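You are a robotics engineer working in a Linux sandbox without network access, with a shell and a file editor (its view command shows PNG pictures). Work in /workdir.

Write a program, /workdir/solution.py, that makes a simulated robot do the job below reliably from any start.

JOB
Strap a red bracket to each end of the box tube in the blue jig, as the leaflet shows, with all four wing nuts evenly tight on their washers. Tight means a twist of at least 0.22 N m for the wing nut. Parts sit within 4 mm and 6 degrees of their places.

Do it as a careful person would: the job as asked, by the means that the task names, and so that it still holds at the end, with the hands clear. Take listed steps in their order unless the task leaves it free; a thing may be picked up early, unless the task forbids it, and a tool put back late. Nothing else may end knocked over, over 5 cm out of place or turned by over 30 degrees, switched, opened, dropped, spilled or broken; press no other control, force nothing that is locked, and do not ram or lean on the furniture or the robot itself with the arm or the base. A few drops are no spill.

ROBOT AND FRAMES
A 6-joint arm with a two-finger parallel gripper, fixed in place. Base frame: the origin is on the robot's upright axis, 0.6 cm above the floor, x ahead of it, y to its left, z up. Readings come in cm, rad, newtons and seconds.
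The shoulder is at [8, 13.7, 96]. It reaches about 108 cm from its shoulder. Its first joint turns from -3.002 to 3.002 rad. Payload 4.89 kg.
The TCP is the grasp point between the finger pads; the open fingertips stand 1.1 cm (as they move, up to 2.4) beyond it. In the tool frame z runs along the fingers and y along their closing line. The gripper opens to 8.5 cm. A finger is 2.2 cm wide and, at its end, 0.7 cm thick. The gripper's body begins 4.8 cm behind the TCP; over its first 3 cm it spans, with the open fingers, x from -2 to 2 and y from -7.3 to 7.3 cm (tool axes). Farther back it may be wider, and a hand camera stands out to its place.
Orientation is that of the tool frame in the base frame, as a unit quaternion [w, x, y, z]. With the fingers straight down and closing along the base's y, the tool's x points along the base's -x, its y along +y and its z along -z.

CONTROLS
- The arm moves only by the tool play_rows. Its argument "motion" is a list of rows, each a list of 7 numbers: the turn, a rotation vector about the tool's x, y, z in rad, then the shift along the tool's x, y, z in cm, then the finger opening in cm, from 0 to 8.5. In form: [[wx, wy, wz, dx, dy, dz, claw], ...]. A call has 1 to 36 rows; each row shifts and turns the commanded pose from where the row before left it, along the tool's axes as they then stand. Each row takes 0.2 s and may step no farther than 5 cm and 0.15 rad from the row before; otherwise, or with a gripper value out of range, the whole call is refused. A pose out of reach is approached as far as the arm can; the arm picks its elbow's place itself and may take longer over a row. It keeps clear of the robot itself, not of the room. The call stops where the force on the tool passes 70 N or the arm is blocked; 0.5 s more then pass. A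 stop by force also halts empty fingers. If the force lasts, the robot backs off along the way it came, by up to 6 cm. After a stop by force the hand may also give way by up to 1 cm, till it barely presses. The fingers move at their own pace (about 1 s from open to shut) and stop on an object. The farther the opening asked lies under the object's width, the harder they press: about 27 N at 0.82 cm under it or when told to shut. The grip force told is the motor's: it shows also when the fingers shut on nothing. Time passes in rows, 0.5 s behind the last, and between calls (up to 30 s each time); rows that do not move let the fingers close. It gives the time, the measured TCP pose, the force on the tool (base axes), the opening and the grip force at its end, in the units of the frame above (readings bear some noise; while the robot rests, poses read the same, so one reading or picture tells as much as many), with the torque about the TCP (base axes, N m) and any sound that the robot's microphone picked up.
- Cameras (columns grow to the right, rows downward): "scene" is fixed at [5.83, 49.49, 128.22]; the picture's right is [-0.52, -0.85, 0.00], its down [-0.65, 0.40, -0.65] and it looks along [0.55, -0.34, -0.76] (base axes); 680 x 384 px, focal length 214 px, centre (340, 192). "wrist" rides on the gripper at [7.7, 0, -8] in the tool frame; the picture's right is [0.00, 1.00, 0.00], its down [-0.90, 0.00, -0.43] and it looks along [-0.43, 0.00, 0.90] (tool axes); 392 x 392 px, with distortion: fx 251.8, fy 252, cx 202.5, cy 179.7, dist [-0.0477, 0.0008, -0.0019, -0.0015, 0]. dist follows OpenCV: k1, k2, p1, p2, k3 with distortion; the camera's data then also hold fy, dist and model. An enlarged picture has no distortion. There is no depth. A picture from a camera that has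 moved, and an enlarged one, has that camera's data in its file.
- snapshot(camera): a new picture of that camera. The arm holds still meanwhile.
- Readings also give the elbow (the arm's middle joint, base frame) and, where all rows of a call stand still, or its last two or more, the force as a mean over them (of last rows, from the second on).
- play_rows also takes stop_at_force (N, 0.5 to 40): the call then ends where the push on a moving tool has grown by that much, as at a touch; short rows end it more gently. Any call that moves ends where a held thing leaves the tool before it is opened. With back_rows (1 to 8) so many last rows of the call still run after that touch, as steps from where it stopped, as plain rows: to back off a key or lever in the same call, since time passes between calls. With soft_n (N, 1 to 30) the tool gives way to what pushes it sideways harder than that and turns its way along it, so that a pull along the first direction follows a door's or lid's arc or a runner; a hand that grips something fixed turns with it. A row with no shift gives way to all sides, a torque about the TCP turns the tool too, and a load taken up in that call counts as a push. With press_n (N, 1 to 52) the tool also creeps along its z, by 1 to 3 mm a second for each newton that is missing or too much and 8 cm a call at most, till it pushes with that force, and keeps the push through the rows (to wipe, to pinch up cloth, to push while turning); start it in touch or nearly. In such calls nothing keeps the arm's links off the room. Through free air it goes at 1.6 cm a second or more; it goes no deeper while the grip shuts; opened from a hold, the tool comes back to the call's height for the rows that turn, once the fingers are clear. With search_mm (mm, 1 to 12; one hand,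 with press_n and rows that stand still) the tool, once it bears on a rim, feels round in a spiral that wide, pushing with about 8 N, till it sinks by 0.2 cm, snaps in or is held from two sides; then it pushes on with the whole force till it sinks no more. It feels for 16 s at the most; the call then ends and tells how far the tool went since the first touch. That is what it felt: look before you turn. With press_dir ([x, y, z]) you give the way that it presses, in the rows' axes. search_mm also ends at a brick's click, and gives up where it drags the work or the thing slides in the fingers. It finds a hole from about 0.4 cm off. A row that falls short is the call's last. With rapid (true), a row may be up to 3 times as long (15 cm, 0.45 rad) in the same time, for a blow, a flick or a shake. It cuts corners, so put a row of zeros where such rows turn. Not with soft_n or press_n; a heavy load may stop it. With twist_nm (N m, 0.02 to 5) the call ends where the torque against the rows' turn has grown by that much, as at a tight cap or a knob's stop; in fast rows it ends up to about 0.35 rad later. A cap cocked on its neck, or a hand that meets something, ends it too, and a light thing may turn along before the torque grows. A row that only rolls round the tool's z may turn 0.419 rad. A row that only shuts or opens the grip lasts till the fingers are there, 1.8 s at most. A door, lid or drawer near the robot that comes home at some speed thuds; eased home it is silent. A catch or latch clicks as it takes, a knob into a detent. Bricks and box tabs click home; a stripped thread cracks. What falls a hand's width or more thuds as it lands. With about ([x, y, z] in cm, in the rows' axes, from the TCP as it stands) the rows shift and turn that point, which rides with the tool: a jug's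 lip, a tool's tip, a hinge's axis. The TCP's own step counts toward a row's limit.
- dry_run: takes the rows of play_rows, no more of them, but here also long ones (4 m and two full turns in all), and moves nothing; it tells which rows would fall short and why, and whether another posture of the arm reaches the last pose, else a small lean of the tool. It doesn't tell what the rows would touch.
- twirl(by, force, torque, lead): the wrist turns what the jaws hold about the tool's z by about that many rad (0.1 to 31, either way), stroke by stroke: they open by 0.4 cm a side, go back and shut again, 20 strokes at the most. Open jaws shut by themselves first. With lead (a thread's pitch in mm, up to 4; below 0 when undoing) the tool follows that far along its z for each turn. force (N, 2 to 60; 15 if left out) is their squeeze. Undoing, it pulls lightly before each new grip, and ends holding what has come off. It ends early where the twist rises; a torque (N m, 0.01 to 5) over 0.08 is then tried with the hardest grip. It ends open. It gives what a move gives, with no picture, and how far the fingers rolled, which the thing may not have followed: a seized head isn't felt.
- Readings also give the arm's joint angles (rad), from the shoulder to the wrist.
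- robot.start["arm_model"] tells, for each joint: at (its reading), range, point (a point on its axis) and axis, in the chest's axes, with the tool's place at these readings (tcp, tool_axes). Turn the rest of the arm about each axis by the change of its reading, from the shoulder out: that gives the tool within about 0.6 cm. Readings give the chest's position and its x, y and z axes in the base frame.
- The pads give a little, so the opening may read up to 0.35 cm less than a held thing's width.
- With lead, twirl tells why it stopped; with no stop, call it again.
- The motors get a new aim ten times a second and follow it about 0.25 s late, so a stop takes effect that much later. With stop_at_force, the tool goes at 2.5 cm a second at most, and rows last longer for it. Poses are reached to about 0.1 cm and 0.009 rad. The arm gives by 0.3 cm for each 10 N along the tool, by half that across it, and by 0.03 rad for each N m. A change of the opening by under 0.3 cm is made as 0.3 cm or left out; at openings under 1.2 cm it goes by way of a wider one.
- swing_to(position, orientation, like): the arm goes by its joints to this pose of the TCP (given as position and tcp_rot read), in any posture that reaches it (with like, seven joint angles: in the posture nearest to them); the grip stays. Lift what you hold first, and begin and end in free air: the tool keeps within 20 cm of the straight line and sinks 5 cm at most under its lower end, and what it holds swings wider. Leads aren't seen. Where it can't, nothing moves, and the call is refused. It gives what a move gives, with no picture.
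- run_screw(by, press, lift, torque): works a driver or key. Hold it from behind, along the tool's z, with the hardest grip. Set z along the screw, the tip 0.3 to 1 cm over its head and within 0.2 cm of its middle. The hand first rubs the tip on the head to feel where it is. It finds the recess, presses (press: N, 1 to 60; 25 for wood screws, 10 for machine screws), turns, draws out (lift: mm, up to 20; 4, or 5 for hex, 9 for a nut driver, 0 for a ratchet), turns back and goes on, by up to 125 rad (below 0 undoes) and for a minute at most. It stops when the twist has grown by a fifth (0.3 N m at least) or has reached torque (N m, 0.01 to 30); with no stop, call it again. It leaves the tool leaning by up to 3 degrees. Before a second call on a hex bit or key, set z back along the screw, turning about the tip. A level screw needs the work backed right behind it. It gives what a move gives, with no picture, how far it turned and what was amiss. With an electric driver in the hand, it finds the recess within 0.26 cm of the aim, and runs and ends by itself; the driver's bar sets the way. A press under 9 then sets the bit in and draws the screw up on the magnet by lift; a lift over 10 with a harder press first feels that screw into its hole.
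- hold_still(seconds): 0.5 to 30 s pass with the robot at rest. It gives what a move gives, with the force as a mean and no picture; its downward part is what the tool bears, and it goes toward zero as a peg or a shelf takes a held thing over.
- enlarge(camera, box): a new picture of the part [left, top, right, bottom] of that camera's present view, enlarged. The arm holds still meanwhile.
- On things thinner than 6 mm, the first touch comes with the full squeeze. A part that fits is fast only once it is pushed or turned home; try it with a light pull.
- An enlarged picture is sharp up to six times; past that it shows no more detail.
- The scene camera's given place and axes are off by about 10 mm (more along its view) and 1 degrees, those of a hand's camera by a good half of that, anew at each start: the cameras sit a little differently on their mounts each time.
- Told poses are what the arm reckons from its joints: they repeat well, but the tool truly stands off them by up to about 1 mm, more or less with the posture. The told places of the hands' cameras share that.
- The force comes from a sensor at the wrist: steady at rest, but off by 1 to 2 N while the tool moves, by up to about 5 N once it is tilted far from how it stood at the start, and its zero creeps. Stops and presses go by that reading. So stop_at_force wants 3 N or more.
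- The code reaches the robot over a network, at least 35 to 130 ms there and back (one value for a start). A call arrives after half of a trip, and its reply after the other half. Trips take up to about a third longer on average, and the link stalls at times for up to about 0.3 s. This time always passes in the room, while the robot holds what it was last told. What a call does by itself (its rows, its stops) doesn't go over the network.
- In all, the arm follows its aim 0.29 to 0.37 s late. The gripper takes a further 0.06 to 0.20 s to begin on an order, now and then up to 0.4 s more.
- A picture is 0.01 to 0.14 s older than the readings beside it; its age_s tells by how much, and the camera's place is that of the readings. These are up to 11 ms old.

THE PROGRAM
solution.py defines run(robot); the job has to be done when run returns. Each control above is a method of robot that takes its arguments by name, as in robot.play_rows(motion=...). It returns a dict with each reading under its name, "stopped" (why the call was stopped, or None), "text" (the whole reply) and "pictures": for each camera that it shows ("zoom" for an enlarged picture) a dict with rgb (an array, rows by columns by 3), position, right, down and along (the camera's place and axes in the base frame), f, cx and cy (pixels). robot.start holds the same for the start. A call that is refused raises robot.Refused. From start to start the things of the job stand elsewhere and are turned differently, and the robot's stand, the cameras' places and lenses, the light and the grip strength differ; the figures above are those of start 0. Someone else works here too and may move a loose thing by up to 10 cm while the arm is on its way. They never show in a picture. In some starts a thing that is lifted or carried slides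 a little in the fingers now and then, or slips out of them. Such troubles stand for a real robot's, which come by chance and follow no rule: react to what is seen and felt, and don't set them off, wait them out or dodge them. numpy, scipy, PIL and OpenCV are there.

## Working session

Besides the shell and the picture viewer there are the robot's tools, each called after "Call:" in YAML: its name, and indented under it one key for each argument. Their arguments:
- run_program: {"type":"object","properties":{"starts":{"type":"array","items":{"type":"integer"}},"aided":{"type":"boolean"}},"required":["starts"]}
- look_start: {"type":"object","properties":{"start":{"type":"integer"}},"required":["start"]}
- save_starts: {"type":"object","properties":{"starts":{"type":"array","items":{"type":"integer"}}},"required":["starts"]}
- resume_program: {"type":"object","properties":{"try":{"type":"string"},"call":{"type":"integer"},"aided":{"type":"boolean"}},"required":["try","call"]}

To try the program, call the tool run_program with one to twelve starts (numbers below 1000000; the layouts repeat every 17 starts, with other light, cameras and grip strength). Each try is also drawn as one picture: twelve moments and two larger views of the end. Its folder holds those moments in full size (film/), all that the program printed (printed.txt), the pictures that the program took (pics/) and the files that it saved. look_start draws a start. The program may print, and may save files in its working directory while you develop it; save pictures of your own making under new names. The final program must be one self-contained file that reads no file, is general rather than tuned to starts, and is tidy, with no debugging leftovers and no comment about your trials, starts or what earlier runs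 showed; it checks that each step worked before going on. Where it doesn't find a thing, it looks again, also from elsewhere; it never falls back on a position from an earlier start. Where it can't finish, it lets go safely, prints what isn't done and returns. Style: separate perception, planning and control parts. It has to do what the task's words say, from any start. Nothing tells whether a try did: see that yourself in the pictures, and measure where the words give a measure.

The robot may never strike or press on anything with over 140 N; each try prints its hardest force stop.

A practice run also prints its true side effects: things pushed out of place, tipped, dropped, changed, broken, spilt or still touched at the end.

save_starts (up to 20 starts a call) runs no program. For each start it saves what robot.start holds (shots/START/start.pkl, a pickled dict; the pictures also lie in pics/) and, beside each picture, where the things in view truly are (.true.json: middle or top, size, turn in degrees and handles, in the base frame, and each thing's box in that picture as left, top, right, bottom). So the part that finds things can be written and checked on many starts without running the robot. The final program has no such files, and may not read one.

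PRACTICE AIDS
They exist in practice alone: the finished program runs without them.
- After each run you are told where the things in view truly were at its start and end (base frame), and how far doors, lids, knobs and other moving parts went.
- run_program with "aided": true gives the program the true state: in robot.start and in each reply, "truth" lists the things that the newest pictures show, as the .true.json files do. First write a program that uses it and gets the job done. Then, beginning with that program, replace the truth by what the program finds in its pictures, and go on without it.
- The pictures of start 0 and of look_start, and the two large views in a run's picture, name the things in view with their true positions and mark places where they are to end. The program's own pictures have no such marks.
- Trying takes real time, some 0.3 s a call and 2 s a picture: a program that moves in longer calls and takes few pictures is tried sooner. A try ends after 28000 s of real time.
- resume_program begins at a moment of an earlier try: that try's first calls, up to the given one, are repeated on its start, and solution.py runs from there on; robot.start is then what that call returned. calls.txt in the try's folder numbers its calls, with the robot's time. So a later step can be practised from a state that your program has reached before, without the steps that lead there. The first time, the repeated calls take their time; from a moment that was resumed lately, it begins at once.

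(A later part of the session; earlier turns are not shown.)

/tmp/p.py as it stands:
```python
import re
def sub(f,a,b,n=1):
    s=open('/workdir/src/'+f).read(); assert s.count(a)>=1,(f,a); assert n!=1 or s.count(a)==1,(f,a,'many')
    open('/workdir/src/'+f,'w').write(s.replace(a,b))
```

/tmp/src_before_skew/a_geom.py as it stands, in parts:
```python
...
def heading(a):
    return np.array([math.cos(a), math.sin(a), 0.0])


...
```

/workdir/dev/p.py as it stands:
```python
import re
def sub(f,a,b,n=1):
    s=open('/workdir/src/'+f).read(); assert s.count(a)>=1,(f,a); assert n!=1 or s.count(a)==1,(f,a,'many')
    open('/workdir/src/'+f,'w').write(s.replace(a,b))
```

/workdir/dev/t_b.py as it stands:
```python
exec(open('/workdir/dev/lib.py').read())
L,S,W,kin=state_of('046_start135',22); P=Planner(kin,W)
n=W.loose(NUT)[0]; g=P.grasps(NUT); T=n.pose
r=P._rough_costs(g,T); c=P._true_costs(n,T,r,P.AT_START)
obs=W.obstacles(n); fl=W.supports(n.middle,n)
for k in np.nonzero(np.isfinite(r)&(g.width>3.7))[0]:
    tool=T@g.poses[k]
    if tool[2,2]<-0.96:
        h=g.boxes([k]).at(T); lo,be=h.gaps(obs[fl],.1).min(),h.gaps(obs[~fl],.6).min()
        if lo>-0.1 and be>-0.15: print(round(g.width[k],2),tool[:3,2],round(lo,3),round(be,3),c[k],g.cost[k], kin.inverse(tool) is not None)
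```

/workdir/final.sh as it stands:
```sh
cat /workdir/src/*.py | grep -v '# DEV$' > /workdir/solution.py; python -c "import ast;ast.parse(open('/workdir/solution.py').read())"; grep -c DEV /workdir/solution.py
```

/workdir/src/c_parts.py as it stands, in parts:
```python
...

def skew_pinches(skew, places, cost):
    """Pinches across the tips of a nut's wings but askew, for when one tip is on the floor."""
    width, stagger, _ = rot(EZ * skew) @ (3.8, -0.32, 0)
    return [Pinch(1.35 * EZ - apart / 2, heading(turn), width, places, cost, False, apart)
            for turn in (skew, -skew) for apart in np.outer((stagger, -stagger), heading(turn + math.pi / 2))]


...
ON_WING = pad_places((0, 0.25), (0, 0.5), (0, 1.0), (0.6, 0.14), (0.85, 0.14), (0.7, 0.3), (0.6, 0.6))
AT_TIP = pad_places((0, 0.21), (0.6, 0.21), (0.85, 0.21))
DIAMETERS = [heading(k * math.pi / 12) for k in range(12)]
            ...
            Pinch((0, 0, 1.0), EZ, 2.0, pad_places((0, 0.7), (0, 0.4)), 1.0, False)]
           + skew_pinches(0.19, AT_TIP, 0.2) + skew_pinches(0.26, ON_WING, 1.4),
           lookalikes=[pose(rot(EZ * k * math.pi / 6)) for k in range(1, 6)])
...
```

```bash
cd /workdir && python - <<'EOF'
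exec(open('/workdir/dev/p.py').read())
sub('c_parts.py','''skew_pinches(0.19, AT_TIP, 0.2) + skew_pinches(0.26, ON_WING, 1.4),''','''skew_pinches(0.19, 0.2) + skew_pinches(0.26, 1.4),''')
sub('c_parts.py','''def skew_pinches(skew, places, cost):''','''def skew_pinches(skew, cost):''')
sub('c_parts.py','''heading(turn), width, places, cost, False, apart)''','''heading(turn), width, ON_WING_TIP, cost, False, apart)''')
sub('c_parts.py','''AT_TIP = pad''','''ON_WING_TIP = pad''')
EOF
python dev/t_b.py
export OMP_NUM_THREADS=1 OPENBLAS_NUM_THREADS=1; rm /tmp/sk_*; (for g in "0 1 2 3 4 5 6 7 8" "9 10 11 12 13 14 15 16"; do python dev/t_skew.py $g > /tmp/sk_${g// /_}.txt 2>&1 & done; wait); cat /tmp/sk_*.txt | cut -c1-110
```

```text
3.79 [ 0.026 -0.239 -0.971] -0.091 0.6 inf 1.0761904761904761 True
3.75 [ 0.07  -0.187 -0.98 ] -0.067 0.312 inf 2.076190476190476 True
3.75 [ 0.07  -0.187 -0.98 ] -0.024 0.556 inf 2.276190476190476 True
3.75 [-0.064 -0.077 -0.995] 0.016 0.378 0.16765192208277133 2.076190476190476 True
3.75 [-0.064 -0.077 -0.995] 0.016 0.303 0.28544373334475964 2.276190476190476 True
0 [(10,10,3.8,1.5)] up 1.00 roll 0.00 skew 0.00 w 3.80 clear 0.99 contacts x -0.87,-0.87 d 0.23,0.23 (top 0.77
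0 ROUGH up -0.54 roll 0.00 skew 0.65 w 1.94 clear 0.47 contacts x 1.56,-1.28 d -0.19,-0.80 (top -0.54,-1.13) t
0 [(0,0,3.8,0.9)] up 1.00 roll 0.00 skew 0.00 w 3.80 clear 1.10 contacts x -0.16,-0.16 d 0.15,0.15 (top 0.70,0
0 [(30,46,3.8,3.2)] up 0.00 roll 0.00 skew 0.00 w 3.80 clear 0.60 contacts x -0.84,-0.84 d -0.05,-0.05 (top 0.
0 [(7,7,3.8,0.6),(63,46,3.8,2.6)] up -0.54 roll 0.00 skew 0.00 w 3.80 clear 0.12 contacts x 0.18,0.18 d 0.19,0
1 [(10,10,3.8,0.6)] up 1.00 roll 0.00 skew 0.00 w 3.80 clear 0.91 contacts x -0.14,-0.14 d 0.12,0.12 (top 0.67
1 [(30,46,3.8,1.6)] up 0.00 roll 0.00 skew 0.00 w 3.80 clear 0.39 contacts x -0.69,-0.69 d 0.11,0.11 (top 0.39
1 [(30,46,3.8,1.5)] up 0.00 roll 0.00 skew 0.00 w 3.80 clear 0.08 contacts x 0.01,0.01 d 0.06,0.06 (top 0.34,0
1 [(30,3,3.8,0.7),(53,44,3.8,3.0)] up 0.00 roll 0.00 skew 0.00 w 3.80 clear 0.08 contacts x 0.17,0.17 d 0.16,0
2 [(40,36,3.8,1.4)] up 0.00 roll 0.00 skew 0.00 w 3.80 clear 0.06 contacts x -0.63,-0.63 d 0.41,0.41 (top 0.77
2 [(10,66,3.8,1.9)] up 0.00 roll 0.00 skew 0.00 w 3.80 clear 0.16 contacts x 0.07,0.07 d 0.33,0.33 (top 0.42,0
2 ROUGH up 0.00 roll 0.00 skew 0.06 w 3.16 clear 0.25 contacts x 2.30,-0.37 d 0.92,-0.01 (top 1.02,0.12) tgt h
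2 [(40,36,3.8,1.4)] up 0.00 roll 0.00 skew 0.00 w 3.80 clear 0.06 contacts x -0.63,-0.63 d 0.41,0.41 (top 0.77
3 [(40,36,3.8,1.4)] up 0.00 roll 0.00 skew 0.00 w 3.80 clear 0.06 contacts x -0.63,-0.63 d 0.41,0.41 (top 0.77
3 [(3,3,3.8,2.2),(63,46,3.8,2.6)] up -0.54 roll 0.00 skew 0.00 w 3.80 clear 0.27 contacts x -1.02,-1.02 d 0.05
3 [(10,11,2.0,1.7),(6,65,3.7545476935166398,4.2)] up 0.00 roll 0.00 skew 0.00 w 2.00 clear 0.26 contacts x 1.8
3 [(63,46,3.8,2.6)] up -0.54 roll 0.00 skew 0.00 w 3.80 clear 0.01 contacts x 0.69,0.69 d 0.11,0.11 (top 0.39,
3 [(10,65,3.792050939838107,3.3)] up 0.00 roll -0.35 skew 0.19 w 3.79 clear -0.01 contacts x 0.70,0.70 d 0.61,
3 [(0,64,3.8,2.4)] up 0.00 roll 0.00 skew 0.00 w 3.80 clear 0.35 contacts x 0.10,0.10 d 0.34,0.34 (top 0.34,0.
4 [(40,36,3.8,1.4)] up 0.00 roll 0.00 skew 0.00 w 3.80 clear 0.06 contacts x 0.63,0.63 d 0.41,0.41 (top 0.77,0
4 [(10,66,3.8,1.9)] up 0.00 roll 0.00 skew 0.00 w 3.80 clear 0.16 contacts x 0.07,0.07 d 0.33,0.33 (top 0.42,0
4 ROUGH up -0.54 roll 0.00 skew 0.62 w 1.91 clear 0.34 contacts x -0.41,2.40 d -0.65,0.19 (top -1.08,-0.25) tg
4 ROUGH up 0.00 roll 0.00 skew 0.01 w 3.25 clear 0.22 contacts x 1.85,-0.51 d 0.98,-0.13 (top 0.76,-0.32) tgt 
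5 ROUGH up 0.00 roll 0.00 skew 0.00 w 3.10 clear 0.15 contacts x 1.66,-1.38 d 0.54,0.54 (top 0.54,0.54) tgt h 
5 ROUGH up 0.00 roll 0.00 skew 0.00 w 3.74 clear 0.15 contacts x 0.32,-0.92 d 0.54,0.54 (top 0.54,0.54) tgt h 
5 [(20,56,3.8,2.8)] up 0.00 roll 0.00 skew 0.00 w 3.80 clear 0.05 contacts x 0.89,0.89 d -0.04,-0.04 (top 0.14
5 [(30,46,3.8,1.5)] up 0.00 roll 0.00 skew 0.00 w 3.80 clear 0.08 contacts x 0.01,0.01 d 0.06,0.06 (top 0.34,0
5 [(20,13,3.8,0.7),(53,56,3.8,2.8)] up 0.00 roll 0.00 skew 0.00 w 3.80 clear 0.23 contacts x 0.15,0.15 d 0.13,
5 [(40,36,3.8,1.4)] up 0.00 roll 0.00 skew 0.00 w 3.80 clear 0.06 contacts x -0.63,-0.63 d 0.41,0.41 (top 0.77
6 [(30,9,2.0,3.1),(6,65,3.7545476935166398,4.2)] up 0.00 roll 0.00 skew 0.00 w 2.00 clear -0.05 contacts x 1.7
6 [(50,26,3.8,1.5)] up 0.00 roll 0.00 skew 0.00 w 3.80 clear 0.08 contacts x -0.66,-0.66 d 0.42,0.42 (top 0.84
6 [(20,56,3.8,2.4)] up 0.00 roll 0.00 skew 0.00 w 3.80 clear 0.23 contacts x -0.04,-0.04 d 0.07,0.07 (top 0.25
6 ROUGH up -0.54 roll 0.00 skew 0.49 w 2.94 clear 0.28 contacts x 1.91,-1.26 d 0.15,0.42 (top -0.15,0.12) tgt 
6 [(10,65,3.792050939838107,3.3)] up 0.00 roll 0.35 skew 0.19 w 3.79 clear -0.01 contacts x -0.70,-0.70 d 0.61
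6 [(3,3,3.8,0.5),(53,44,3.8,3.0)] up -0.54 roll 0.00 skew 0.00 w 3.80 clear 0.20 contacts x 0.17,0.17 d 0.16,0
7 [(0,64,3.8,2.6)] up 0.00 roll 0.00 skew 0.00 w 3.80 clear 0.35 contacts x -0.10,-0.10 d 0.34,0.34 (top 0.34,
7 [(40,36,3.8,1.4)] up 0.00 roll 0.00 skew 0.00 w 3.80 clear 0.06 contacts x -0.63,-0.63 d 0.41,0.41 (top 0.77
7 [(40,36,3.8,1.4)] up 0.00 roll 0.00 skew 0.00 w 3.80 clear 0.06 contacts x -0.63,-0.63 d 0.41,0.41 (top 0.77
7 ROUGH up 0.00 roll 0.00 skew 0.00 w 3.13 clear 0.50 contacts x 1.61,-1.30 d 0.19,0.19 (top 0.19,0.19) tgt h 
8 [(53,44,3.8,2.9)] up -0.54 roll 0.00 skew 0.00 w 3.80 clear 0.01 contacts x -0.66,-0.66 d 0.12,0.12 (top 0.3
8 ROUGH up -0.54 roll 0.00 skew 0.80 w 1.94 clear -0.19 contacts x 1.39,-1.66 d -0.72,0.42 (top -1.05,0.06) tg
8 [(53,44,3.8,2.7)] up -0.54 roll 0.00 skew 0.00 w 3.80 clear 0.01 contacts x -0.66,-0.66 d 0.12,0.12 (top 0.3
8 [(20,56,3.8,1.7)] up 0.00 roll 0.00 skew 0.00 w 3.80 clear -0.00 contacts x -0.04,-0.04 d 0.32,0.32 (top 0.5
9 ROUGH up -0.33 roll 0.00 skew 0.31 w 2.72 clear 0.26 contacts x -2.01,1.57 d 0.30,0.60 (top 0.12,0.42) tgt h
9 [(9,74,3.8,3.3)] up -0.33 roll 0.00 skew 0.00 w 3.80 clear 0.01 contacts x 0.13,0.13 d 0.36,0.36 (top 0.26,0
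9 [(20,56,3.8,1.5)] up 0.00 roll 0.00 skew 0.00 w 3.80 clear -0.00 contacts x 0.04,0.04 d 0.32,0.32 (top 0.50,
9 [(10,66,3.8,1.9)] up 0.00 roll 0.00 skew 0.00 w 3.80 clear 0.16 contacts x 0.07,0.07 d 0.33,0.33 (top 0.42,0
9 [(40,36,3.8,1.4)] up 0.00 roll 0.00 skew 0.00 w 3.80 clear 0.06 contacts x -0.63,-0.63 d 0.41,0.41 (top 0.77
10 [(10,10,3.792050939838107,1.9)] up 1.00 roll 0.00 skew 0.19 w 3.79 clear 0.85 contacts x -0.58,-0.19 d 0.11
10 [(10,11,2.0,2.5),(6,65,3.7545476935166398,4.2)] up 0.00 roll 0.00 skew 0.00 w 2.00 clear 0.26 contacts x 1.
10 [(10,65,3.792050939838107,3.2)] up 0.00 roll -0.35 skew 0.19 w 3.79 clear -0.01 contacts x 0.10,0.10 d 0.61
10 [(0,21,2.0,2.1),(6,65,3.7545476935166398,4.1)] up 0.00 roll 0.00 skew 0.00 w 2.00 clear 0.45 contacts x 1.9
10 [(30,46,3.8,2.3)] up 0.00 roll 0.00 skew 0.00 w 3.80 clear 0.39 contacts x 0.69,0.69 d 0.11,0.11 (top 0.39,
11 [(10,10,3.792050939838107,0.9)] up 1.00 roll 0.00 skew 0.19 w 3.79 clear 0.95 contacts x 0.02,0.41 d 0.11,0
11 [(53,44,3.8,3.6)] up -0.54 roll 0.00 skew 0.00 w 3.80 clear 0.01 contacts x -0.66,-0.66 d 0.12,0.12 (top 0.
11 [(0,64,3.8,3.1)] up 0.00 roll 0.00 skew 0.00 w 3.80 clear 0.25 contacts x -0.70,-0.70 d 0.44,0.44 (top 0.44
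11 ROUGH up 0.03 roll 0.00 skew 0.03 w 2.78 clear 0.18 contacts x -1.85,1.67 d 0.87,0.55 (top 0.89,0.57) tgt h
12 [(43,54,3.8,3.0)] up -0.54 roll 0.00 skew 0.00 w 3.80 clear 0.06 contacts x -0.53,-0.53 d -0.03,-0.03 (top 
12 ROUGH up -0.42 roll 0.00 skew 0.42 w 1.86 clear 0.18 contacts x -2.32,0.40 d 0.89,-0.36 (top 0.52,-0.70) tg
12 [(10,11,2.0,2.6),(6,65,3.7545476935166398,4.2)] up 0.00 roll 0.00 skew 0.00 w 2.00 clear 0.26 contacts x 1.
12 [(35,27,3.8,1.1),(63,46,3.8,2.6)] up -0.42 roll 0.00 skew 0.00 w 3.80 clear 0.13 contacts x -0.89,-0.89 d 0
12 [(10,65,3.792050939838107,3.2)] up 0.00 roll -0.35 skew 0.19 w 3.79 clear -0.01 contacts x 0.10,0.10 d 0.61
12 [(20,56,3.8,1.5)] up 0.00 roll 0.00 skew 0.00 w 3.80 clear -0.00 contacts x 0.04,0.04 d 0.32,0.32 (top 0.50
13 [(0,64,3.8,2.4)] up 0.00 roll 0.00 skew 0.00 w 3.80 clear 0.35 contacts x -0.10,-0.10 d 0.34,0.34 (top 0.34
13 [(9,7,3.8,1.5),(53,44,3.8,3.0)] up -0.75 roll 0.00 skew 0.00 w 3.80 clear 0.04 contacts x 0.88,0.88 d 0.24,
13 [(53,44,3.8,2.8)] up -0.54 roll 0.00 skew 0.00 w 3.80 clear 0.01 contacts x -0.66,-0.66 d 0.12,0.12 (top 0.
13 [(20,56,3.8,1.8)] up 0.00 roll 0.00 skew 0.00 w 3.80 clear -0.00 contacts x -0.04,-0.04 d 0.32,0.32 (top 0.
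14 [(0,64,3.8,2.8)] up 0.00 roll 0.00 skew 0.00 w 3.80 clear 0.25 contacts x 0.70,0.70 d 0.44,0.44 (top 0.44,0
14 [(29,3,3.8,2.1),(63,46,3.8,2.6)] up -0.02 roll 0.00 skew 0.00 w 3.80 clear 0.59 contacts x 1.02,1.02 d 0.05
14 [(10,11,2.0,1.9),(6,65,3.7545476935166398,4.1)] up 0.00 roll 0.00 skew 0.00 w 2.00 clear 0.26 contacts x -1
14 [(63,46,3.8,2.6)] up -0.54 roll 0.00 skew 0.00 w 3.80 clear 0.01 contacts x 0.69,0.69 d 0.11,0.11 (top 0.39
14 [(10,65,3.792050939838107,3.2)] up 0.00 roll 0.35 skew 0.19 w 3.79 clear -0.01 contacts x 0.10,0.10 d 0.21,
14 [(20,56,3.8,1.5)] up 0.00 roll 0.00 skew 0.00 w 3.80 clear -0.00 contacts x 0.04,0.04 d 0.32,0.32 (top 0.50
15 [(40,36,3.8,1.4)] up 0.00 roll 0.00 skew 0.00 w 3.80 clear 0.06 contacts x -0.63,-0.63 d 0.41,0.41 (top 0.7
15 ROUGH up 0.17 roll 0.00 skew 0.13 w 3.17 clear 0.33 contacts x -0.31,2.38 d 0.57,0.88 (top 0.66,0.98) tgt h
15 [(10,23,3.8,0.8),(53,44,3.8,3.0)] up 0.00 roll 0.00 skew 0.00 w 3.80 clear 0.24 contacts x -0.57,-0.57 d 0.
15 [(60,30,3.8,2.0)] up 0.00 roll 0.00 skew 0.00 w 3.80 clear 0.35 contacts x -0.79,-0.79 d 0.13,0.13 (top 0.6
16 [(0,21,2.0,2.2),(6,65,3.7545476935166398,4.1)] up 0.00 roll 0.00 skew 0.00 w 2.00 clear 0.45 contacts x 1.9
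16 [(10,65,3.792050939838107,3.2)] up 0.00 roll 0.35 skew 0.19 w 3.79 clear -0.01 contacts x 0.10,0.10 d 0.21,
16 [(0,64,3.8,2.5)] up 0.00 roll 0.00 skew 0.00 w 3.80 clear 0.25 contacts x 0.70,0.70 d 0.44,0.44 (top 0.44,0
16 [(10,54,3.8,2.0)] up 0.00 roll 0.00 skew 0.00 w 3.80 clear 0.16 contacts x 0.07,0.07 d 0.33,0.33 (top 0.42,
16 [(10,74,3.8,4.6)] up 0.00 roll 0.00 skew 0.00 w 3.80 clear 0.17 contacts x 0.73,0.73 d 0.46,0.46 (top 0.36,
```

```bash
cd /workdir && sh final.sh; wc solution.py; cp solution.py /tmp/final_v1.py
```

```text
0
  2554  16905 133562 solution.py
```

Call:
run_program:
  starts: [17000,17001,17002,17003,17004,17005,17006,17007,17011,17013,17014,17016]

```text
start 17000: the program ran to its end; ended at 2370 s after 1178 calls; force stops 0; side effects: none; picture: runs/048_start17000/film.png
truly, at the start (base frame, cm): box tube middle [35.3, 80.0, 76.4], turned -171.0 degrees; black bolt strap middle [73.2, 66.7, 73.9], turned -49.0 degrees; red angle bracket middle [47.4, 70.9, 77.2], turned -123.0 degrees; large washer middle [78.8, 36.9, 75.7], turned -138.0 degrees; large washer middle [82.8, 32.4, 75.7], turned -138.0 degrees; black bolt strap middle [82.4, 53.2, 73.9], turned -62.0 degrees; red angle bracket middle [53.7, 66.8, 77.2], turned -123.0 degrees; large washer middle [82.6, 40.2, 75.7], turned -138.0 degrees; large washer middle [86.6, 35.7, 75.7], turned -138.0 degrees; wing nut middle [79.8, 54.5, 74.4], turned -105.0 degrees; wing nut middle [84.3, 51.9, 74.2], turned 130.0 degrees; wing nut middle [80.8, 47.3, 74.4], turned 120.0 degrees; wing nut middle [68.4, 35.7, 74.2], turned -13.0 degrees
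truly, at the end (base frame, cm): box tube middle [65.9, 52.2, 77.5], turned 129.0 degrees; black bolt strap middle [60.0, 59.4, 77.9], turned 38.0 degrees; red angle bracket middle [72.0, 44.7, 78.9], turned 39.0 degrees; large washer middle [56.7, 56.8, 80.9], turned -61.0 degrees; large washer middle [68.6, 42.3, 80.9], turned -67.0 degrees; black bolt strap middle [71.8, 44.9, 77.9], turned -141.0 degrees; red angle bracket middle [59.8, 59.6, 78.9], turned -142.0 degrees; large washer middle [63.2, 62.0, 80.9], turned -41.0 degrees; large washer middle [75.0, 47.5, 80.9], turned -145.0 degrees; wing nut middle [75.0, 47.5, 82.0], turned -44.0 degrees; wing nut middle [68.6, 42.3, 82.0], turned 131.0 degrees; wing nut middle [56.7, 56.9, 82.0], turned 156.0 degrees; wing nut middle [63.2, 61.9, 82.0], turned -23.0 degrees; batten board middle [50.0, 69.2, 76.1], turned -32.0 degrees; leaflet middle [87.5, 68.0, 88.1], turned -50.0 degrees; peg board middle [79.0, 33.0, 74.7], turned -48.0 degrees
Setback: the strap does not seem to be where it was.
Setback: the wing nut does not seem to be where it was.
Both brackets are strapped on, and all four wing nuts are tight.

start 17001: the program ran to its end; ended at 2043 s after 1078 calls; force stops 0; side effects: none; picture: runs/048_start17001/film.png
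truly, at the start (base frame, cm): box tube middle [-0.9, 70.6, 77.7], turned -116.0 degrees; black bolt strap middle [41.7, 69.9, 75.2], turned -26.0 degrees; red angle bracket middle [17.7, 74.7, 78.5], turned -150.0 degrees; large washer middle [60.1, 43.9, 77.0], turned -126.0 degrees; large washer middle [64.9, 40.4, 77.0], turned -126.0 degrees; black bolt strap middle [54.2, 62.2, 75.2], turned -20.0 degrees; red angle bracket middle [21.4, 68.2, 78.5], turned -150.0 degrees; large washer middle [63.0, 48.0, 77.0], turned -126.0 degrees; large washer middle [67.9, 44.5, 77.0], turned -126.0 degrees; wing nut middle [52.9, 56.9, 75.7], turned -32.0 degrees; wing nut middle [42.5, 36.2, 75.5], turned 1.0 degrees; wing nut middle [73.9, 49.7, 75.5], turned 54.0 degrees; wing nut middle [49.4, 40.5, 75.5], turned -145.0 degrees; batten board middle [19.3, 71.9, 77.4], turned -60.0 degrees; leaflet middle [53.7, 77.4, 89.4], turned -30.0 degrees; peg board middle [61.1, 40.1, 76.0], turned -36.0 degrees
truly, at the end (base frame, cm): box tube middle [40.4, 53.9, 78.7], turned -30.0 degrees; black bolt strap middle [32.4, 58.6, 79.2], turned 58.0 degrees; red angle bracket middle [48.7, 49.1, 80.1], turned 58.0 degrees; large washer middle [34.6, 62.1, 82.1], turned 66.0 degrees; large washer middle [50.6, 52.7, 82.1], turned -40.0 degrees; black bolt strap middle [48.4, 49.2, 79.2], turned -122.0 degrees; red angle bracket middle [32.2, 58.7, 80.1], turned -121.0 degrees; large washer middle [30.2, 55.1, 82.1], turned -7.0 degrees; large washer middle [46.3, 45.7, 82.1], turned 88.0 degrees; wing nut middle [34.6, 62.1, 83.3], turned -5.0 degrees; wing nut middle [50.6, 52.7, 83.3], turned 162.0 degrees; wing nut middle [46.3, 45.7, 83.3], turned 158.0 degrees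; wing nut middle [30.2, 55.1, 83.3], turned 178.0 degrees; leaflet middle [53.7, 77.4, 89.4], turned -30.0 degrees; batten board middle [19.3, 71.9, 77.4], turned -60.0 degrees; peg board middle [61.1, 40.1, 76.0], turned -36.0 degrees
Setback: the fingers did not get the washer.
Setback: a move was cut short (stopped in row 11: the held thing left the tool; the commanded pose is now the measured one).
Setback: the fingers did not get the washer.
Setback: the fingers did not get the washer.
Both brackets are strapped on, and all four wing nuts are tight.

start 17002: the program ran to its end; ended at 2119 s after 1084 calls; force stops 0; side effects: none; picture: runs/048_start17002/film.png
truly, at the start (base frame, cm): box tube middle [30.1, 75.3, 77.4], turned 145.0 degrees; black bolt strap middle [68.0, 59.4, 74.9], turned -22.0 degrees; red angle bracket middle [42.2, 61.8, 78.2], turned -139.0 degrees; large washer middle [80.0, 35.0, 76.7], turned -131.0 degrees; large washer middle [84.6, 31.1, 76.7], turned -131.0 degrees; black bolt strap middle [77.4, 50.7, 74.9], turned -43.0 degrees; red angle bracket middle [47.2, 56.2, 78.2], turned -139.0 degrees; large washer middle [83.3, 38.8, 76.7], turned -131.0 degrees; large washer middle [87.9, 34.9, 76.7], turned -131.0 degrees; wing nut middle [62.6, 24.8, 75.2], turned 169.0 degrees; wing nut middle [94.5, 38.8, 75.2], turned -167.0 degrees; wing nut middle [72.3, 20.0, 75.2], turned 2.0 degrees; wing nut middle [61.5, 33.0, 75.2], turned -9.0 degrees; batten board middle [44.3, 59.4, 77.1], turned -49.0 degrees
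truly, at the end (base frame, cm): box tube middle [62.6, 47.4, 78.4], turned 134.0 degrees; black bolt strap middle [56.1, 54.1, 78.8], turned 43.0 degrees; red angle bracket middle [69.3, 40.5, 79.8], turned 42.0 degrees; large washer middle [53.1, 51.4, 81.8], turned -40.0 degrees; large washer middle [72.1, 43.4, 81.8], turned -38.0 degrees; black bolt strap middle [69.1, 40.6, 78.8], turned -137.0 degrees; red angle bracket middle [56.0, 54.4, 79.8], turned -138.0 degrees; large washer middle [59.2, 56.9, 81.8], turned -133.0 degrees; large washer middle [66.1, 37.8, 81.8], turned 32.0 degrees; wing nut middle [53.1, 51.3, 82.9], turned -20.0 degrees; wing nut middle [72.1, 43.4, 82.9], turned 124.0 degrees; wing nut middle [66.1, 37.8, 82.9], turned 9.0 degrees; wing nut middle [59.2, 56.9, 82.9], turned -23.0 degrees; peg board middle [80.7, 31.1, 75.7], turned -41.0 degrees; leaflet middle [77.9, 70.2, 89.1], turned -45.0 degrees; batten board middle [44.3, 59.4, 77.1], turned -49.0 degrees
Setback: a move was cut short (stopped in row 5: the held thing left the tool; the commanded pose is now the measured one).
Setback: a move was cut short (stopped in row 17: the held thing left the tool; the commanded pose is now the measured one).
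Both brackets are strapped on, and all four wing nuts are tight.

start 17003: the program ran to its end; ended at 2225 s after 1122 calls; force stops 0; side effects: none; picture: runs/048_start17003/film.png
truly, at the start (base frame, cm): box tube middle [26.3, 80.8, 77.8], turned 124.0 degrees; black bolt strap middle [57.9, 62.0, 75.3], turned -39.0 degrees; red angle bracket middle [39.8, 70.1, 78.6], turned -135.0 degrees; large washer middle [78.9, 42.7, 77.1], turned -129.0 degrees; large washer middle [83.6, 38.9, 77.1], turned -129.0 degrees; black bolt strap middle [67.9, 54.8, 75.3], turned -27.0 degrees; red angle bracket middle [45.1, 64.8, 78.6], turned -135.0 degrees; large washer middle [82.1, 46.6, 77.1], turned -129.0 degrees; large washer middle [86.8, 42.8, 77.1], turned -129.0 degrees; wing nut middle [73.0, 20.0, 75.6], turned 92.0 degrees; wing nut middle [53.5, 35.6, 75.6], turned 19.0 degrees; wing nut middle [64.2, 44.6, 76.3], turned -45.0 degrees; wing nut middle [71.1, 57.3, 75.6], turned 134.0 degrees; square picket middle [81.4, 16.8, 85.5], turned -39.0 degrees; square picket middle [84.2, 20.3, 85.5], turned -39.0 degrees; square picket middle [87.0, 23.8, 85.5], turned -39.0 degrees
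truly, at the end (base frame, cm): box tube middle [57.5, 48.6, 78.8], turned 141.0 degrees; black bolt strap middle [50.2, 54.5, 79.3], turned 51.0 degrees; red angle bracket middle [65.1, 42.6, 80.2], turned 51.0 degrees; large washer middle [52.8, 57.6, 82.2], turned -46.0 degrees; large washer middle [67.4, 45.9, 82.2], turned -43.0 degrees; black bolt strap middle [64.8, 42.7, 79.3], turned -129.0 degrees; red angle bracket middle [50.1, 54.7, 80.2], turned -130.0 degrees; large washer middle [47.6, 51.3, 82.2], turned -55.0 degrees; large washer middle [62.3, 39.6, 82.2], turned 173.0 degrees; wing nut middle [62.2, 39.6, 83.3], turned 141.0 degrees; wing nut middle [47.7, 51.3, 83.3], turned 164.0 degrees; wing nut middle [52.8, 57.7, 83.3], turned -22.0 degrees; wing nut middle [67.4, 45.9, 83.3], turned -32.0 degrees; batten board middle [42.1, 67.8, 77.5], turned -45.0 degrees; leaflet middle [72.7, 72.0, 89.5], turned -39.0 degrees; peg board middle [79.7, 38.8, 76.1], turned -39.0 degrees
Setback: no clear way for the wing nut.
Setback: no clear way for the wing nut.
Setback: no clear way for the wing nut.
Both brackets are strapped on, and all four wing nuts are tight.

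start 17004: the program ran to its end; ended at 1907 s after 988 calls; force stops 0; side effects: none; picture: runs/048_start17004/film.png
truly, at the start (base frame, cm): box tube middle [30.5, 78.9, 77.6], turned -126.0 degrees; black bolt strap middle [67.4, 68.6, 75.2], turned -21.0 degrees; red angle bracket middle [45.0, 77.6, 78.4], turned -143.0 degrees; large washer middle [79.9, 45.9, 76.9], turned -124.0 degrees; large washer middle [84.9, 42.6, 76.9], turned -124.0 degrees; black bolt strap middle [76.6, 60.5, 75.2], turned -42.0 degrees; red angle bracket middle [49.5, 71.7, 78.4], turned -143.0 degrees; large washer middle [82.7, 50.1, 76.9], turned -124.0 degrees; large washer middle [87.7, 46.8, 76.9], turned -124.0 degrees; wing nut middle [60.0, 36.7, 75.5], turned 83.0 degrees; wing nut middle [76.0, 43.0, 76.7], turned -50.0 degrees; wing nut middle [92.6, 44.8, 75.3], turned 105.0 degrees; wing nut middle [92.7, 52.7, 75.5], turned 77.0 degrees; square picket middle [85.1, 22.9, 85.3], turned -41.0 degrees; square picket middle [88.0, 26.3, 85.3], turned -41.0 degrees; square picket middle [91.0, 29.7, 85.3], turned -41.0 degrees
truly, at the end (base frame, cm): box tube middle [62.6, 55.6, 78.7], turned -41.0 degrees; black bolt strap middle [55.6, 61.8, 79.1], turned 48.0 degrees; red angle bracket middle [69.9, 49.3, 80.1], turned 49.0 degrees; large washer middle [52.9, 58.7, 82.1], turned -38.0 degrees; large washer middle [72.3, 52.6, 82.1], turned 41.0 degrees; black bolt strap middle [69.6, 49.5, 79.1], turned -131.0 degrees; red angle bracket middle [55.5, 62.0, 80.1], turned -133.0 degrees; large washer middle [58.4, 64.9, 82.1], turned 102.0 degrees; large washer middle [67.0, 46.4, 82.1], turned -51.0 degrees; wing nut middle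 [52.9, 58.8, 83.2], turned 170.0 degrees; wing nut middle [58.4, 64.8, 83.2], turned 162.0 degrees; wing nut middle [66.9, 46.4, 83.2], turned 147.0 degrees; wing nut middle [72.3, 52.6, 83.2], turned 154.0 degrees; batten board middle [46.9, 75.1, 77.3], turned -53.0 degrees; leaflet middle [77.2, 78.9, 89.4], turned -42.0 degrees; peg board middle [81.0, 42.3, 75.9], turned -34.0 degrees
Setback: the strap does not seem to be where it was.
Setback: the wing nut slipped out of the fingers.
Setback: the wing nut does not seem to be where it was.
Both brackets are strapped on, and all four wing nuts are tight.

start 17005: the program ran to its end; ended at 1815 s after 947 calls; force stops 0; side effects: none; picture: runs/048_start17005/film.png
truly, at the start (base frame, cm): box tube middle [20.4, 83.5, 76.6], turned 54.0 degrees; black bolt strap middle [55.0, 62.8, 74.1], turned -42.0 degrees; red angle bracket middle [28.6, 63.4, 77.4], turned -115.0 degrees; large washer middle [70.2, 44.1, 75.9], turned -131.0 degrees; black bolt strap middle [64.7, 55.6, 74.1], turned -35.0 degrees; red angle bracket middle [35.4, 60.2, 77.4], turned -115.0 degrees; large washer middle [73.5, 47.9, 75.9], turned -131.0 degrees; wing nut middle [54.9, 36.9, 74.5], turned -83.0 degrees; wing nut middle [69.6, 49.9, 74.4], turned -155.0 degrees; wing nut middle [65.8, 54.7, 74.5], turned -172.0 degrees; wing nut middle [56.8, 26.0, 74.5], turned 132.0 degrees; square picket middle [75.7, 19.6, 84.3], turned -37.0 degrees; square picket middle [78.4, 23.3, 84.3], turned -37.0 degrees; square picket middle [81.1, 26.9, 84.3], turned -37.0 degrees; square picket middle [83.8, 30.5, 84.3], turned -37.0 degrees; peg board middle [70.8, 40.3, 74.9], turned -41.0 degrees
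truly, at the end (base frame, cm): box tube middle [50.8, 50.6, 77.7], turned 143.0 degrees; black bolt strap middle [43.3, 56.1, 78.1], turned 52.0 degrees; red angle bracket middle [58.5, 44.7, 79.1], turned 53.0 degrees; large washer middle [45.8, 59.4, 81.1], turned -29.0 degrees; large washer middle [60.8, 48.2, 81.1], turned -49.0 degrees; black bolt strap middle [58.3, 45.0, 78.1], turned -127.0 degrees; red angle bracket middle [43.2, 56.3, 79.1], turned -128.0 degrees; large washer middle [40.8, 52.9, 81.1], turned -50.0 degrees; large washer middle [55.8, 41.6, 81.1], turned -19.0 degrees; wing nut middle [45.8, 59.3, 82.2], turned 164.0 degrees; wing nut middle [60.8, 48.2, 82.2], turned 156.0 degrees; wing nut middle [40.8, 52.8, 82.2], turned 169.0 degrees; wing nut middle [55.8, 41.7, 82.2], turned 150.0 degrees; batten board middle [31.5, 62.0, 76.3], turned -25.0 degrees; leaflet middle [65.2, 73.3, 88.4], turned -35.0 degrees; peg board middle [70.9, 40.2, 74.9], turned -41.0 degrees
Both brackets are strapped on, and all four wing nuts are tight.

start 17006: the program ran to its end; ended at 1914 s after 1008 calls; force stops 0; side effects: none; picture: runs/048_start17006/film.png
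truly, at the start (base frame, cm): box tube middle [39.7, 73.7, 76.9], turned -140.0 degrees; black bolt strap middle [59.0, 54.2, 74.4], turned -40.0 degrees; red angle bracket middle [43.1, 64.7, 77.7], turned -144.0 degrees; large washer middle [68.1, 23.5, 76.2], turned -129.0 degrees; large washer middle [72.7, 19.7, 76.2], turned -129.0 degrees; black bolt strap middle [67.2, 44.4, 74.4], turned -55.0 degrees; red angle bracket middle [47.5, 58.7, 77.7], turned -144.0 degrees; large washer middle [71.3, 27.3, 76.2], turned -129.0 degrees; large washer middle [75.9, 23.5, 76.2], turned -129.0 degrees; wing nut middle [70.5, 40.0, 74.7], turned -55.0 degrees; wing nut middle [68.3, 46.0, 74.7], turned 21.0 degrees; wing nut middle [70.5, 33.3, 74.6], turned 44.0 degrees; wing nut middle [50.8, 43.1, 75.4], turned -119.0 degrees
truly, at the end (base frame, cm): box tube middle [54.5, 39.1, 77.9], turned 132.0 degrees; black bolt strap middle [48.2, 45.9, 78.4], turned 42.0 degrees; red angle bracket middle [61.0, 31.9, 79.3], turned 41.0 degrees; large washer middle [45.2, 43.2, 81.3], turned -70.0 degrees; large washer middle [57.8, 29.5, 81.3], turned 31.0 degrees; black bolt strap middle [60.8, 32.2, 78.4], turned -138.0 degrees; red angle bracket middle [48.1, 46.1, 79.3], turned -139.0 degrees; large washer middle [51.3, 48.7, 81.3], turned 37.0 degrees; large washer middle [63.9, 34.9, 81.3], turned -46.0 degrees; wing nut middle [45.2, 43.2, 82.4], turned 156.0 degrees; wing nut middle [63.9, 34.9, 82.4], turned 146.0 degrees; wing nut middle [57.7, 29.5, 82.4], turned 135.0 degrees; wing nut middle [51.3, 48.6, 82.4], turned 157.0 degrees; peg board middle [68.8, 19.6, 75.2], turned -39.0 degrees; batten board middle [45.0, 62.1, 76.6], turned -53.0 degrees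; leaflet middle [67.2, 63.4, 88.6], turned -48.0 degrees
Setback: a move was cut short (stopped in row 6: the held thing left the tool; the commanded pose is now the measured one).
Setback: a move was cut short (stopped in row 6: the held thing left the tool; the commanded pose is now the measured one).
Both brackets are strapped on, and all four wing nuts are tight.

start 17007: the program ran to its end; ended at 1706 s after 921 calls; force stops 0; side effects: none; picture: runs/048_start17007/film.png
truly, at the start (base frame, cm): box tube middle [13.9, 79.9, 76.3], turned -157.0 degrees; black bolt strap middle [48.5, 64.3, 73.8], turned -34.0 degrees; red angle bracket middle [23.7, 68.6, 77.1], turned -109.0 degrees; large washer middle [66.4, 38.0, 75.6], turned -138.0 degrees; large washer middle [70.4, 33.5, 75.6], turned -138.0 degrees; black bolt strap middle [62.8, 51.3, 73.8], turned -35.0 degrees; red angle bracket middle [30.9, 66.3, 77.1], turned -109.0 degrees; large washer middle [70.0, 41.3, 75.6], turned -138.0 degrees; large washer middle [74.1, 36.9, 75.6], turned -138.0 degrees; wing nut middle [67.7, 29.8, 75.3], turned 5.0 degrees; wing nut middle [54.5, 24.4, 74.1], turned -125.0 degrees; wing nut middle [58.8, 22.6, 74.1], turned -45.0 degrees; wing nut middle [76.5, 40.6, 74.1], turned 99.0 degrees; square picket middle [69.5, 14.6, 84.0], turned -41.0 degrees; square picket middle [72.5, 18.0, 84.0], turned -41.0 degrees; square picket middle [75.5, 21.4, 84.0], turned -41.0 degrees
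truly, at the end (base frame, cm): box tube middle [47.2, 47.5, 77.3], turned 138.0 degrees; black bolt strap middle [40.2, 53.7, 77.8], turned 48.0 degrees; red angle bracket middle [54.5, 41.0, 78.7], turned 48.0 degrees; large washer middle [43.0, 56.8, 80.7], turned -66.0 degrees; large washer middle [57.0, 44.3, 80.7], turned 42.0 degrees; black bolt strap middle [54.2, 41.3, 77.8], turned -132.0 degrees; red angle bracket middle [40.2, 53.9, 78.7], turned -132.0 degrees; large washer middle [37.5, 50.7, 80.7], turned -123.0 degrees; large washer middle [51.5, 38.2, 80.7], turned -39.0 degrees; wing nut middle [57.0, 44.4, 81.9], turned -21.0 degrees; wing nut middle [43.0, 56.8, 81.9], turned 165.0 degrees; wing nut middle [37.5, 50.7, 81.9], turned 172.0 degrees; wing nut middle [51.5, 38.2, 81.9], turned 150.0 degrees; leaflet middle [66.5, 66.7, 88.0], turned -39.0 degrees; peg board middle [66.6, 34.1, 74.6], turned -47.0 degrees; batten board middle [26.7, 67.6, 76.0], turned -19.0 degrees
Setback: the wing nut does not seem to be where it was.
Both brackets are strapped on, and all four wing nuts are tight.

start 17011: the program ran to its end; ended at 1828 s after 923 calls; force stops 0; side effects: none; picture: runs/048_start17011/film.png
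truly, at the start (base frame, cm): box tube middle [87.1, 20.1, 76.2], turned -50.0 degrees; black bolt strap middle [81.7, -13.2, 73.7], turned -88.0 degrees; red angle bracket middle [75.1, 3.9, 77.0], turned -175.0 degrees; large washer middle [69.8, -43.7, 75.5], turned 175.0 degrees; large washer middle [69.3, -49.6, 75.5], turned 175.0 degrees; black bolt strap middle [81.7, -29.7, 73.7], turned -91.0 degrees; red angle bracket middle [75.7, -3.6, 77.0], turned -175.0 degrees; large washer middle [74.8, -44.1, 75.5], turned 175.0 degrees; large washer middle [74.3, -50.1, 75.5], turned 175.0 degrees; wing nut middle [76.4, -28.8, 74.2], turned -71.0 degrees; wing nut middle [55.3, -40.4, 74.0], turned -25.0 degrees; wing nut middle [62.3, -33.5, 74.7], turned 160.0 degrees; wing nut middle [82.0, -27.7, 74.0], turned 23.0 degrees; batten board middle [75.3, 0.8, 75.9], turned -85.0 degrees
truly, at the end (base frame, cm): box tube middle [67.9, -21.5, 77.2], turned -90.0 degrees; black bolt strap middle [67.9, -12.2, 77.7], turned -1.0 degrees; red angle bracket middle [67.9, -31.0, 78.6], turned 0.0 degrees; large washer middle [72.0, -12.3, 80.6], turned -180.0 degrees; large washer middle [72.0, -30.8, 80.6], turned 167.0 degrees; black bolt strap middle [67.9, -30.8, 77.7], turned 0.0 degrees; red angle bracket middle [67.8, -12.0, 78.6], turned 179.0 degrees; large washer middle [63.8, -12.1, 80.6], turned 174.0 degrees; large washer middle [63.8, -30.8, 80.6], turned -85.0 degrees; wing nut middle [63.8, -12.2, 81.7], turned -79.0 degrees; wing nut middle [72.0, -30.8, 81.7], turned -87.0 degrees; wing nut middle [63.8, -30.7, 81.7], turned 81.0 degrees; wing nut middle [72.0, -12.3, 81.7], turned -81.0 degrees; batten board middle [75.3, 0.8, 75.9], turned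 -85.0 degrees; leaflet middle [94.5, -28.7, 87.9], turned -86.0 degrees; peg board middle [67.0, -46.4, 74.5], turned -95.0 degrees
Setback: the strap does not seem to be where it was.
Both brackets are strapped on, and all four wing nuts are tight.

start 17013: the program ran to its end; ended at 1934 s after 962 calls; force stops 0; side effects: none; picture: runs/048_start17013/film.png
truly, at the start (base frame, cm): box tube middle [46.0, 76.5, 77.2], turned 9.0 degrees; black bolt strap middle [63.9, 55.1, 74.8], turned -52.0 degrees; red angle bracket middle [44.1, 52.2, 78.0], turned -116.0 degrees; large washer middle [76.8, 18.0, 76.5], turned -145.0 degrees; large washer middle [80.2, 13.1, 76.5], turned -145.0 degrees; black bolt strap middle [78.4, 35.2, 74.8], turned -59.0 degrees; red angle bracket middle [50.9, 48.9, 78.0], turned -116.0 degrees; large washer middle [80.9, 20.8, 76.5], turned -145.0 degrees; large washer middle [84.3, 15.9, 76.5], turned -145.0 degrees; wing nut middle [74.9, 4.4, 75.3], turned -119.0 degrees; wing nut middle [89.5, 27.0, 75.1], turned 34.0 degrees; wing nut middle [80.0, 36.4, 75.1], turned 66.0 degrees; wing nut middle [66.4, 20.8, 75.6], turned 74.0 degrees
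truly, at the end (base frame, cm): box tube middle [63.0, 34.3, 78.3], turned -56.0 degrees; black bolt strap middle [57.8, 42.0, 78.7], turned 33.0 degrees; red angle bracket middle [68.5, 26.3, 79.7], turned 34.0 degrees; large washer middle [61.3, 44.3, 81.7], turned -41.0 degrees; large washer middle [71.6, 28.7, 81.7], turned -67.0 degrees; black bolt strap middle [68.3, 26.5, 78.7], turned 34.0 degrees; red angle bracket middle [57.7, 42.2, 79.7], turned -146.0 degrees; large washer middle [54.4, 39.8, 81.7], turned -57.0 degrees; large washer middle [64.8, 24.1, 81.7], turned 50.0 degrees; wing nut middle [64.9, 24.2, 82.8], turned -50.0 degrees; wing nut middle [71.7, 28.8, 82.8], turned -44.0 degrees; wing nut middle [61.2, 44.2, 82.8], turned 149.0 degrees; wing nut middle [54.4, 39.7, 82.8], turned 149.0 degrees; batten board middle [47.0, 50.8, 76.9], turned -26.0 degrees; peg board middle [76.4, 14.1, 75.5], turned -55.0 degrees; leaflet middle [84.6, 52.2, 89.0], turned -55.0 degrees
Setback: a move was cut short (stopped in row 6: the held thing left the tool; the commanded pose is now the measured one).
Setback: a move was cut short (stopped in row 15: the held thing left the tool; the commanded pose is now the measured one).
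Setback: the bracket does not seem to be where it was.
Both brackets are strapped on, and all four wing nuts are tight.

start 17014: the program ran to its end; ended at 2042 s after 1039 calls; force stops 0; side effects: none; picture: runs/048_start17014/film.png
truly, at the start (base frame, cm): box tube middle [33.9, 76.0, 77.1], turned 72.0 degrees; black bolt strap middle [71.7, 59.8, 74.6], turned -47.0 degrees; red angle bracket middle [53.9, 71.3, 77.9], turned -156.0 degrees; large washer middle [83.7, 28.8, 76.4], turned -134.0 degrees; large washer middle [88.0, 24.6, 76.4], turned -134.0 degrees; black bolt strap middle [80.5, 50.4, 74.6], turned -46.0 degrees; red angle bracket middle [57.0, 64.5, 77.9], turned -156.0 degrees; large washer middle [87.1, 32.4, 76.4], turned -134.0 degrees; large washer middle [91.5, 28.3, 76.4], turned -134.0 degrees; wing nut middle [78.0, 56.4, 74.8], turned -146.0 degrees; wing nut middle [80.9, 45.3, 76.2], turned 83.0 degrees; wing nut middle [84.0, 19.9, 76.1], turned 148.0 degrees; wing nut middle [73.1, 29.0, 74.9], turned 101.0 degrees; batten board middle [55.2, 68.5, 76.8], turned -66.0 degrees
truly, at the end (base frame, cm): box tube middle [68.6, 45.2, 78.1], turned 132.0 degrees; black bolt strap middle [62.3, 52.1, 78.6], turned 42.0 degrees; red angle bracket middle [75.0, 38.2, 79.5], turned 41.0 degrees; large washer middle [59.2, 49.4, 81.5], turned -111.0 degrees; large washer middle [71.8, 35.7, 81.5], turned 55.0 degrees; black bolt strap middle [74.9, 38.4, 78.6], turned -138.0 degrees; red angle bracket middle [62.0, 52.3, 79.5], turned -138.0 degrees; large washer middle [65.3, 54.9, 81.5], turned -108.0 degrees; large washer middle [78.0, 41.1, 81.5], turned 57.0 degrees; wing nut middle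 [65.4, 54.8, 82.6], turned -26.0 degrees; wing nut middle [77.9, 41.2, 82.6], turned 141.0 degrees; wing nut middle [71.8, 35.7, 82.6], turned 136.0 degrees; wing nut middle [59.2, 49.4, 82.6], turned 156.0 degrees; leaflet middle [89.4, 61.8, 88.8], turned -46.0 degrees; batten board middle [55.2, 68.5, 76.8], turned -66.0 degrees; peg board middle [84.3, 24.8, 75.4], turned -43.0 degrees
Setback: the wing nut does not seem to be where it was.
Setback: the fingers did not get the wing nut.
Setback: the wing nut does not seem to be where it was.
Both brackets are strapped on, and all four wing nuts are tight.

start 17016: the program ran to its end; ended at 1743 s after 915 calls; force stops 0; side effects: none; picture: runs/048_start17016/film.png
truly, at the start (base frame, cm): box tube middle [12.8, 93.1, 77.2], turned 69.0 degrees; black bolt strap middle [48.0, 75.0, 74.7], turned -47.0 degrees; red angle bracket middle [25.0, 80.7, 78.0], turned -100.0 degrees; large washer middle [61.8, 46.7, 76.5], turned -117.0 degrees; large washer middle [67.2, 44.0, 76.5], turned -117.0 degrees; black bolt strap middle [57.9, 65.6, 74.7], turned -41.0 degrees; red angle bracket middle [32.4, 79.4, 78.0], turned -100.0 degrees; large washer middle [64.1, 51.2, 76.5], turned -117.0 degrees; large washer middle [69.5, 48.4, 76.5], turned -117.0 degrees; wing nut middle [67.1, 60.1, 75.0], turned 145.0 degrees; wing nut middle [48.3, 46.5, 75.0], turned 82.0 degrees; wing nut middle [43.9, 42.1, 75.0], turned 117.0 degrees; wing nut middle [71.6, 43.4, 75.0], turned 50.0 degrees; batten board middle [28.1, 80.2, 76.9], turned -10.0 degrees
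truly, at the end (base frame, cm): box tube middle [46.2, 59.3, 78.2], turned 142.0 degrees; black bolt strap middle [38.9, 65.0, 78.6], turned 51.0 degrees; red angle bracket middle [53.7, 53.5, 79.6], turned 51.0 degrees; large washer middle [36.3, 61.8, 81.6], turned -107.0 degrees; large washer middle [50.9, 50.4, 81.6], turned -33.0 degrees; black bolt strap middle [53.5, 53.6, 78.6], turned 52.0 degrees; red angle bracket middle [38.6, 65.0, 79.6], turned -129.0 degrees; large washer middle [41.5, 68.2, 81.6], turned -117.0 degrees; large washer middle [56.0, 56.8, 81.6], turned -54.0 degrees; wing nut middle [56.0, 56.8, 82.7], turned 163.0 degrees; wing nut middle [41.4, 68.2, 82.7], turned 173.0 degrees; wing nut middle [36.3, 61.8, 82.7], turned 159.0 degrees; wing nut middle [50.9, 50.4, 82.7], turned 156.0 degrees; leaflet middle [61.4, 80.5, 88.9], turned -38.0 degrees; batten board middle [28.1, 80.2, 76.9], turned -10.0 degrees; peg board middle [63.4, 43.1, 75.5], turned -27.0 degrees
Both brackets are strapped on, and all four wing nuts are tight.
```

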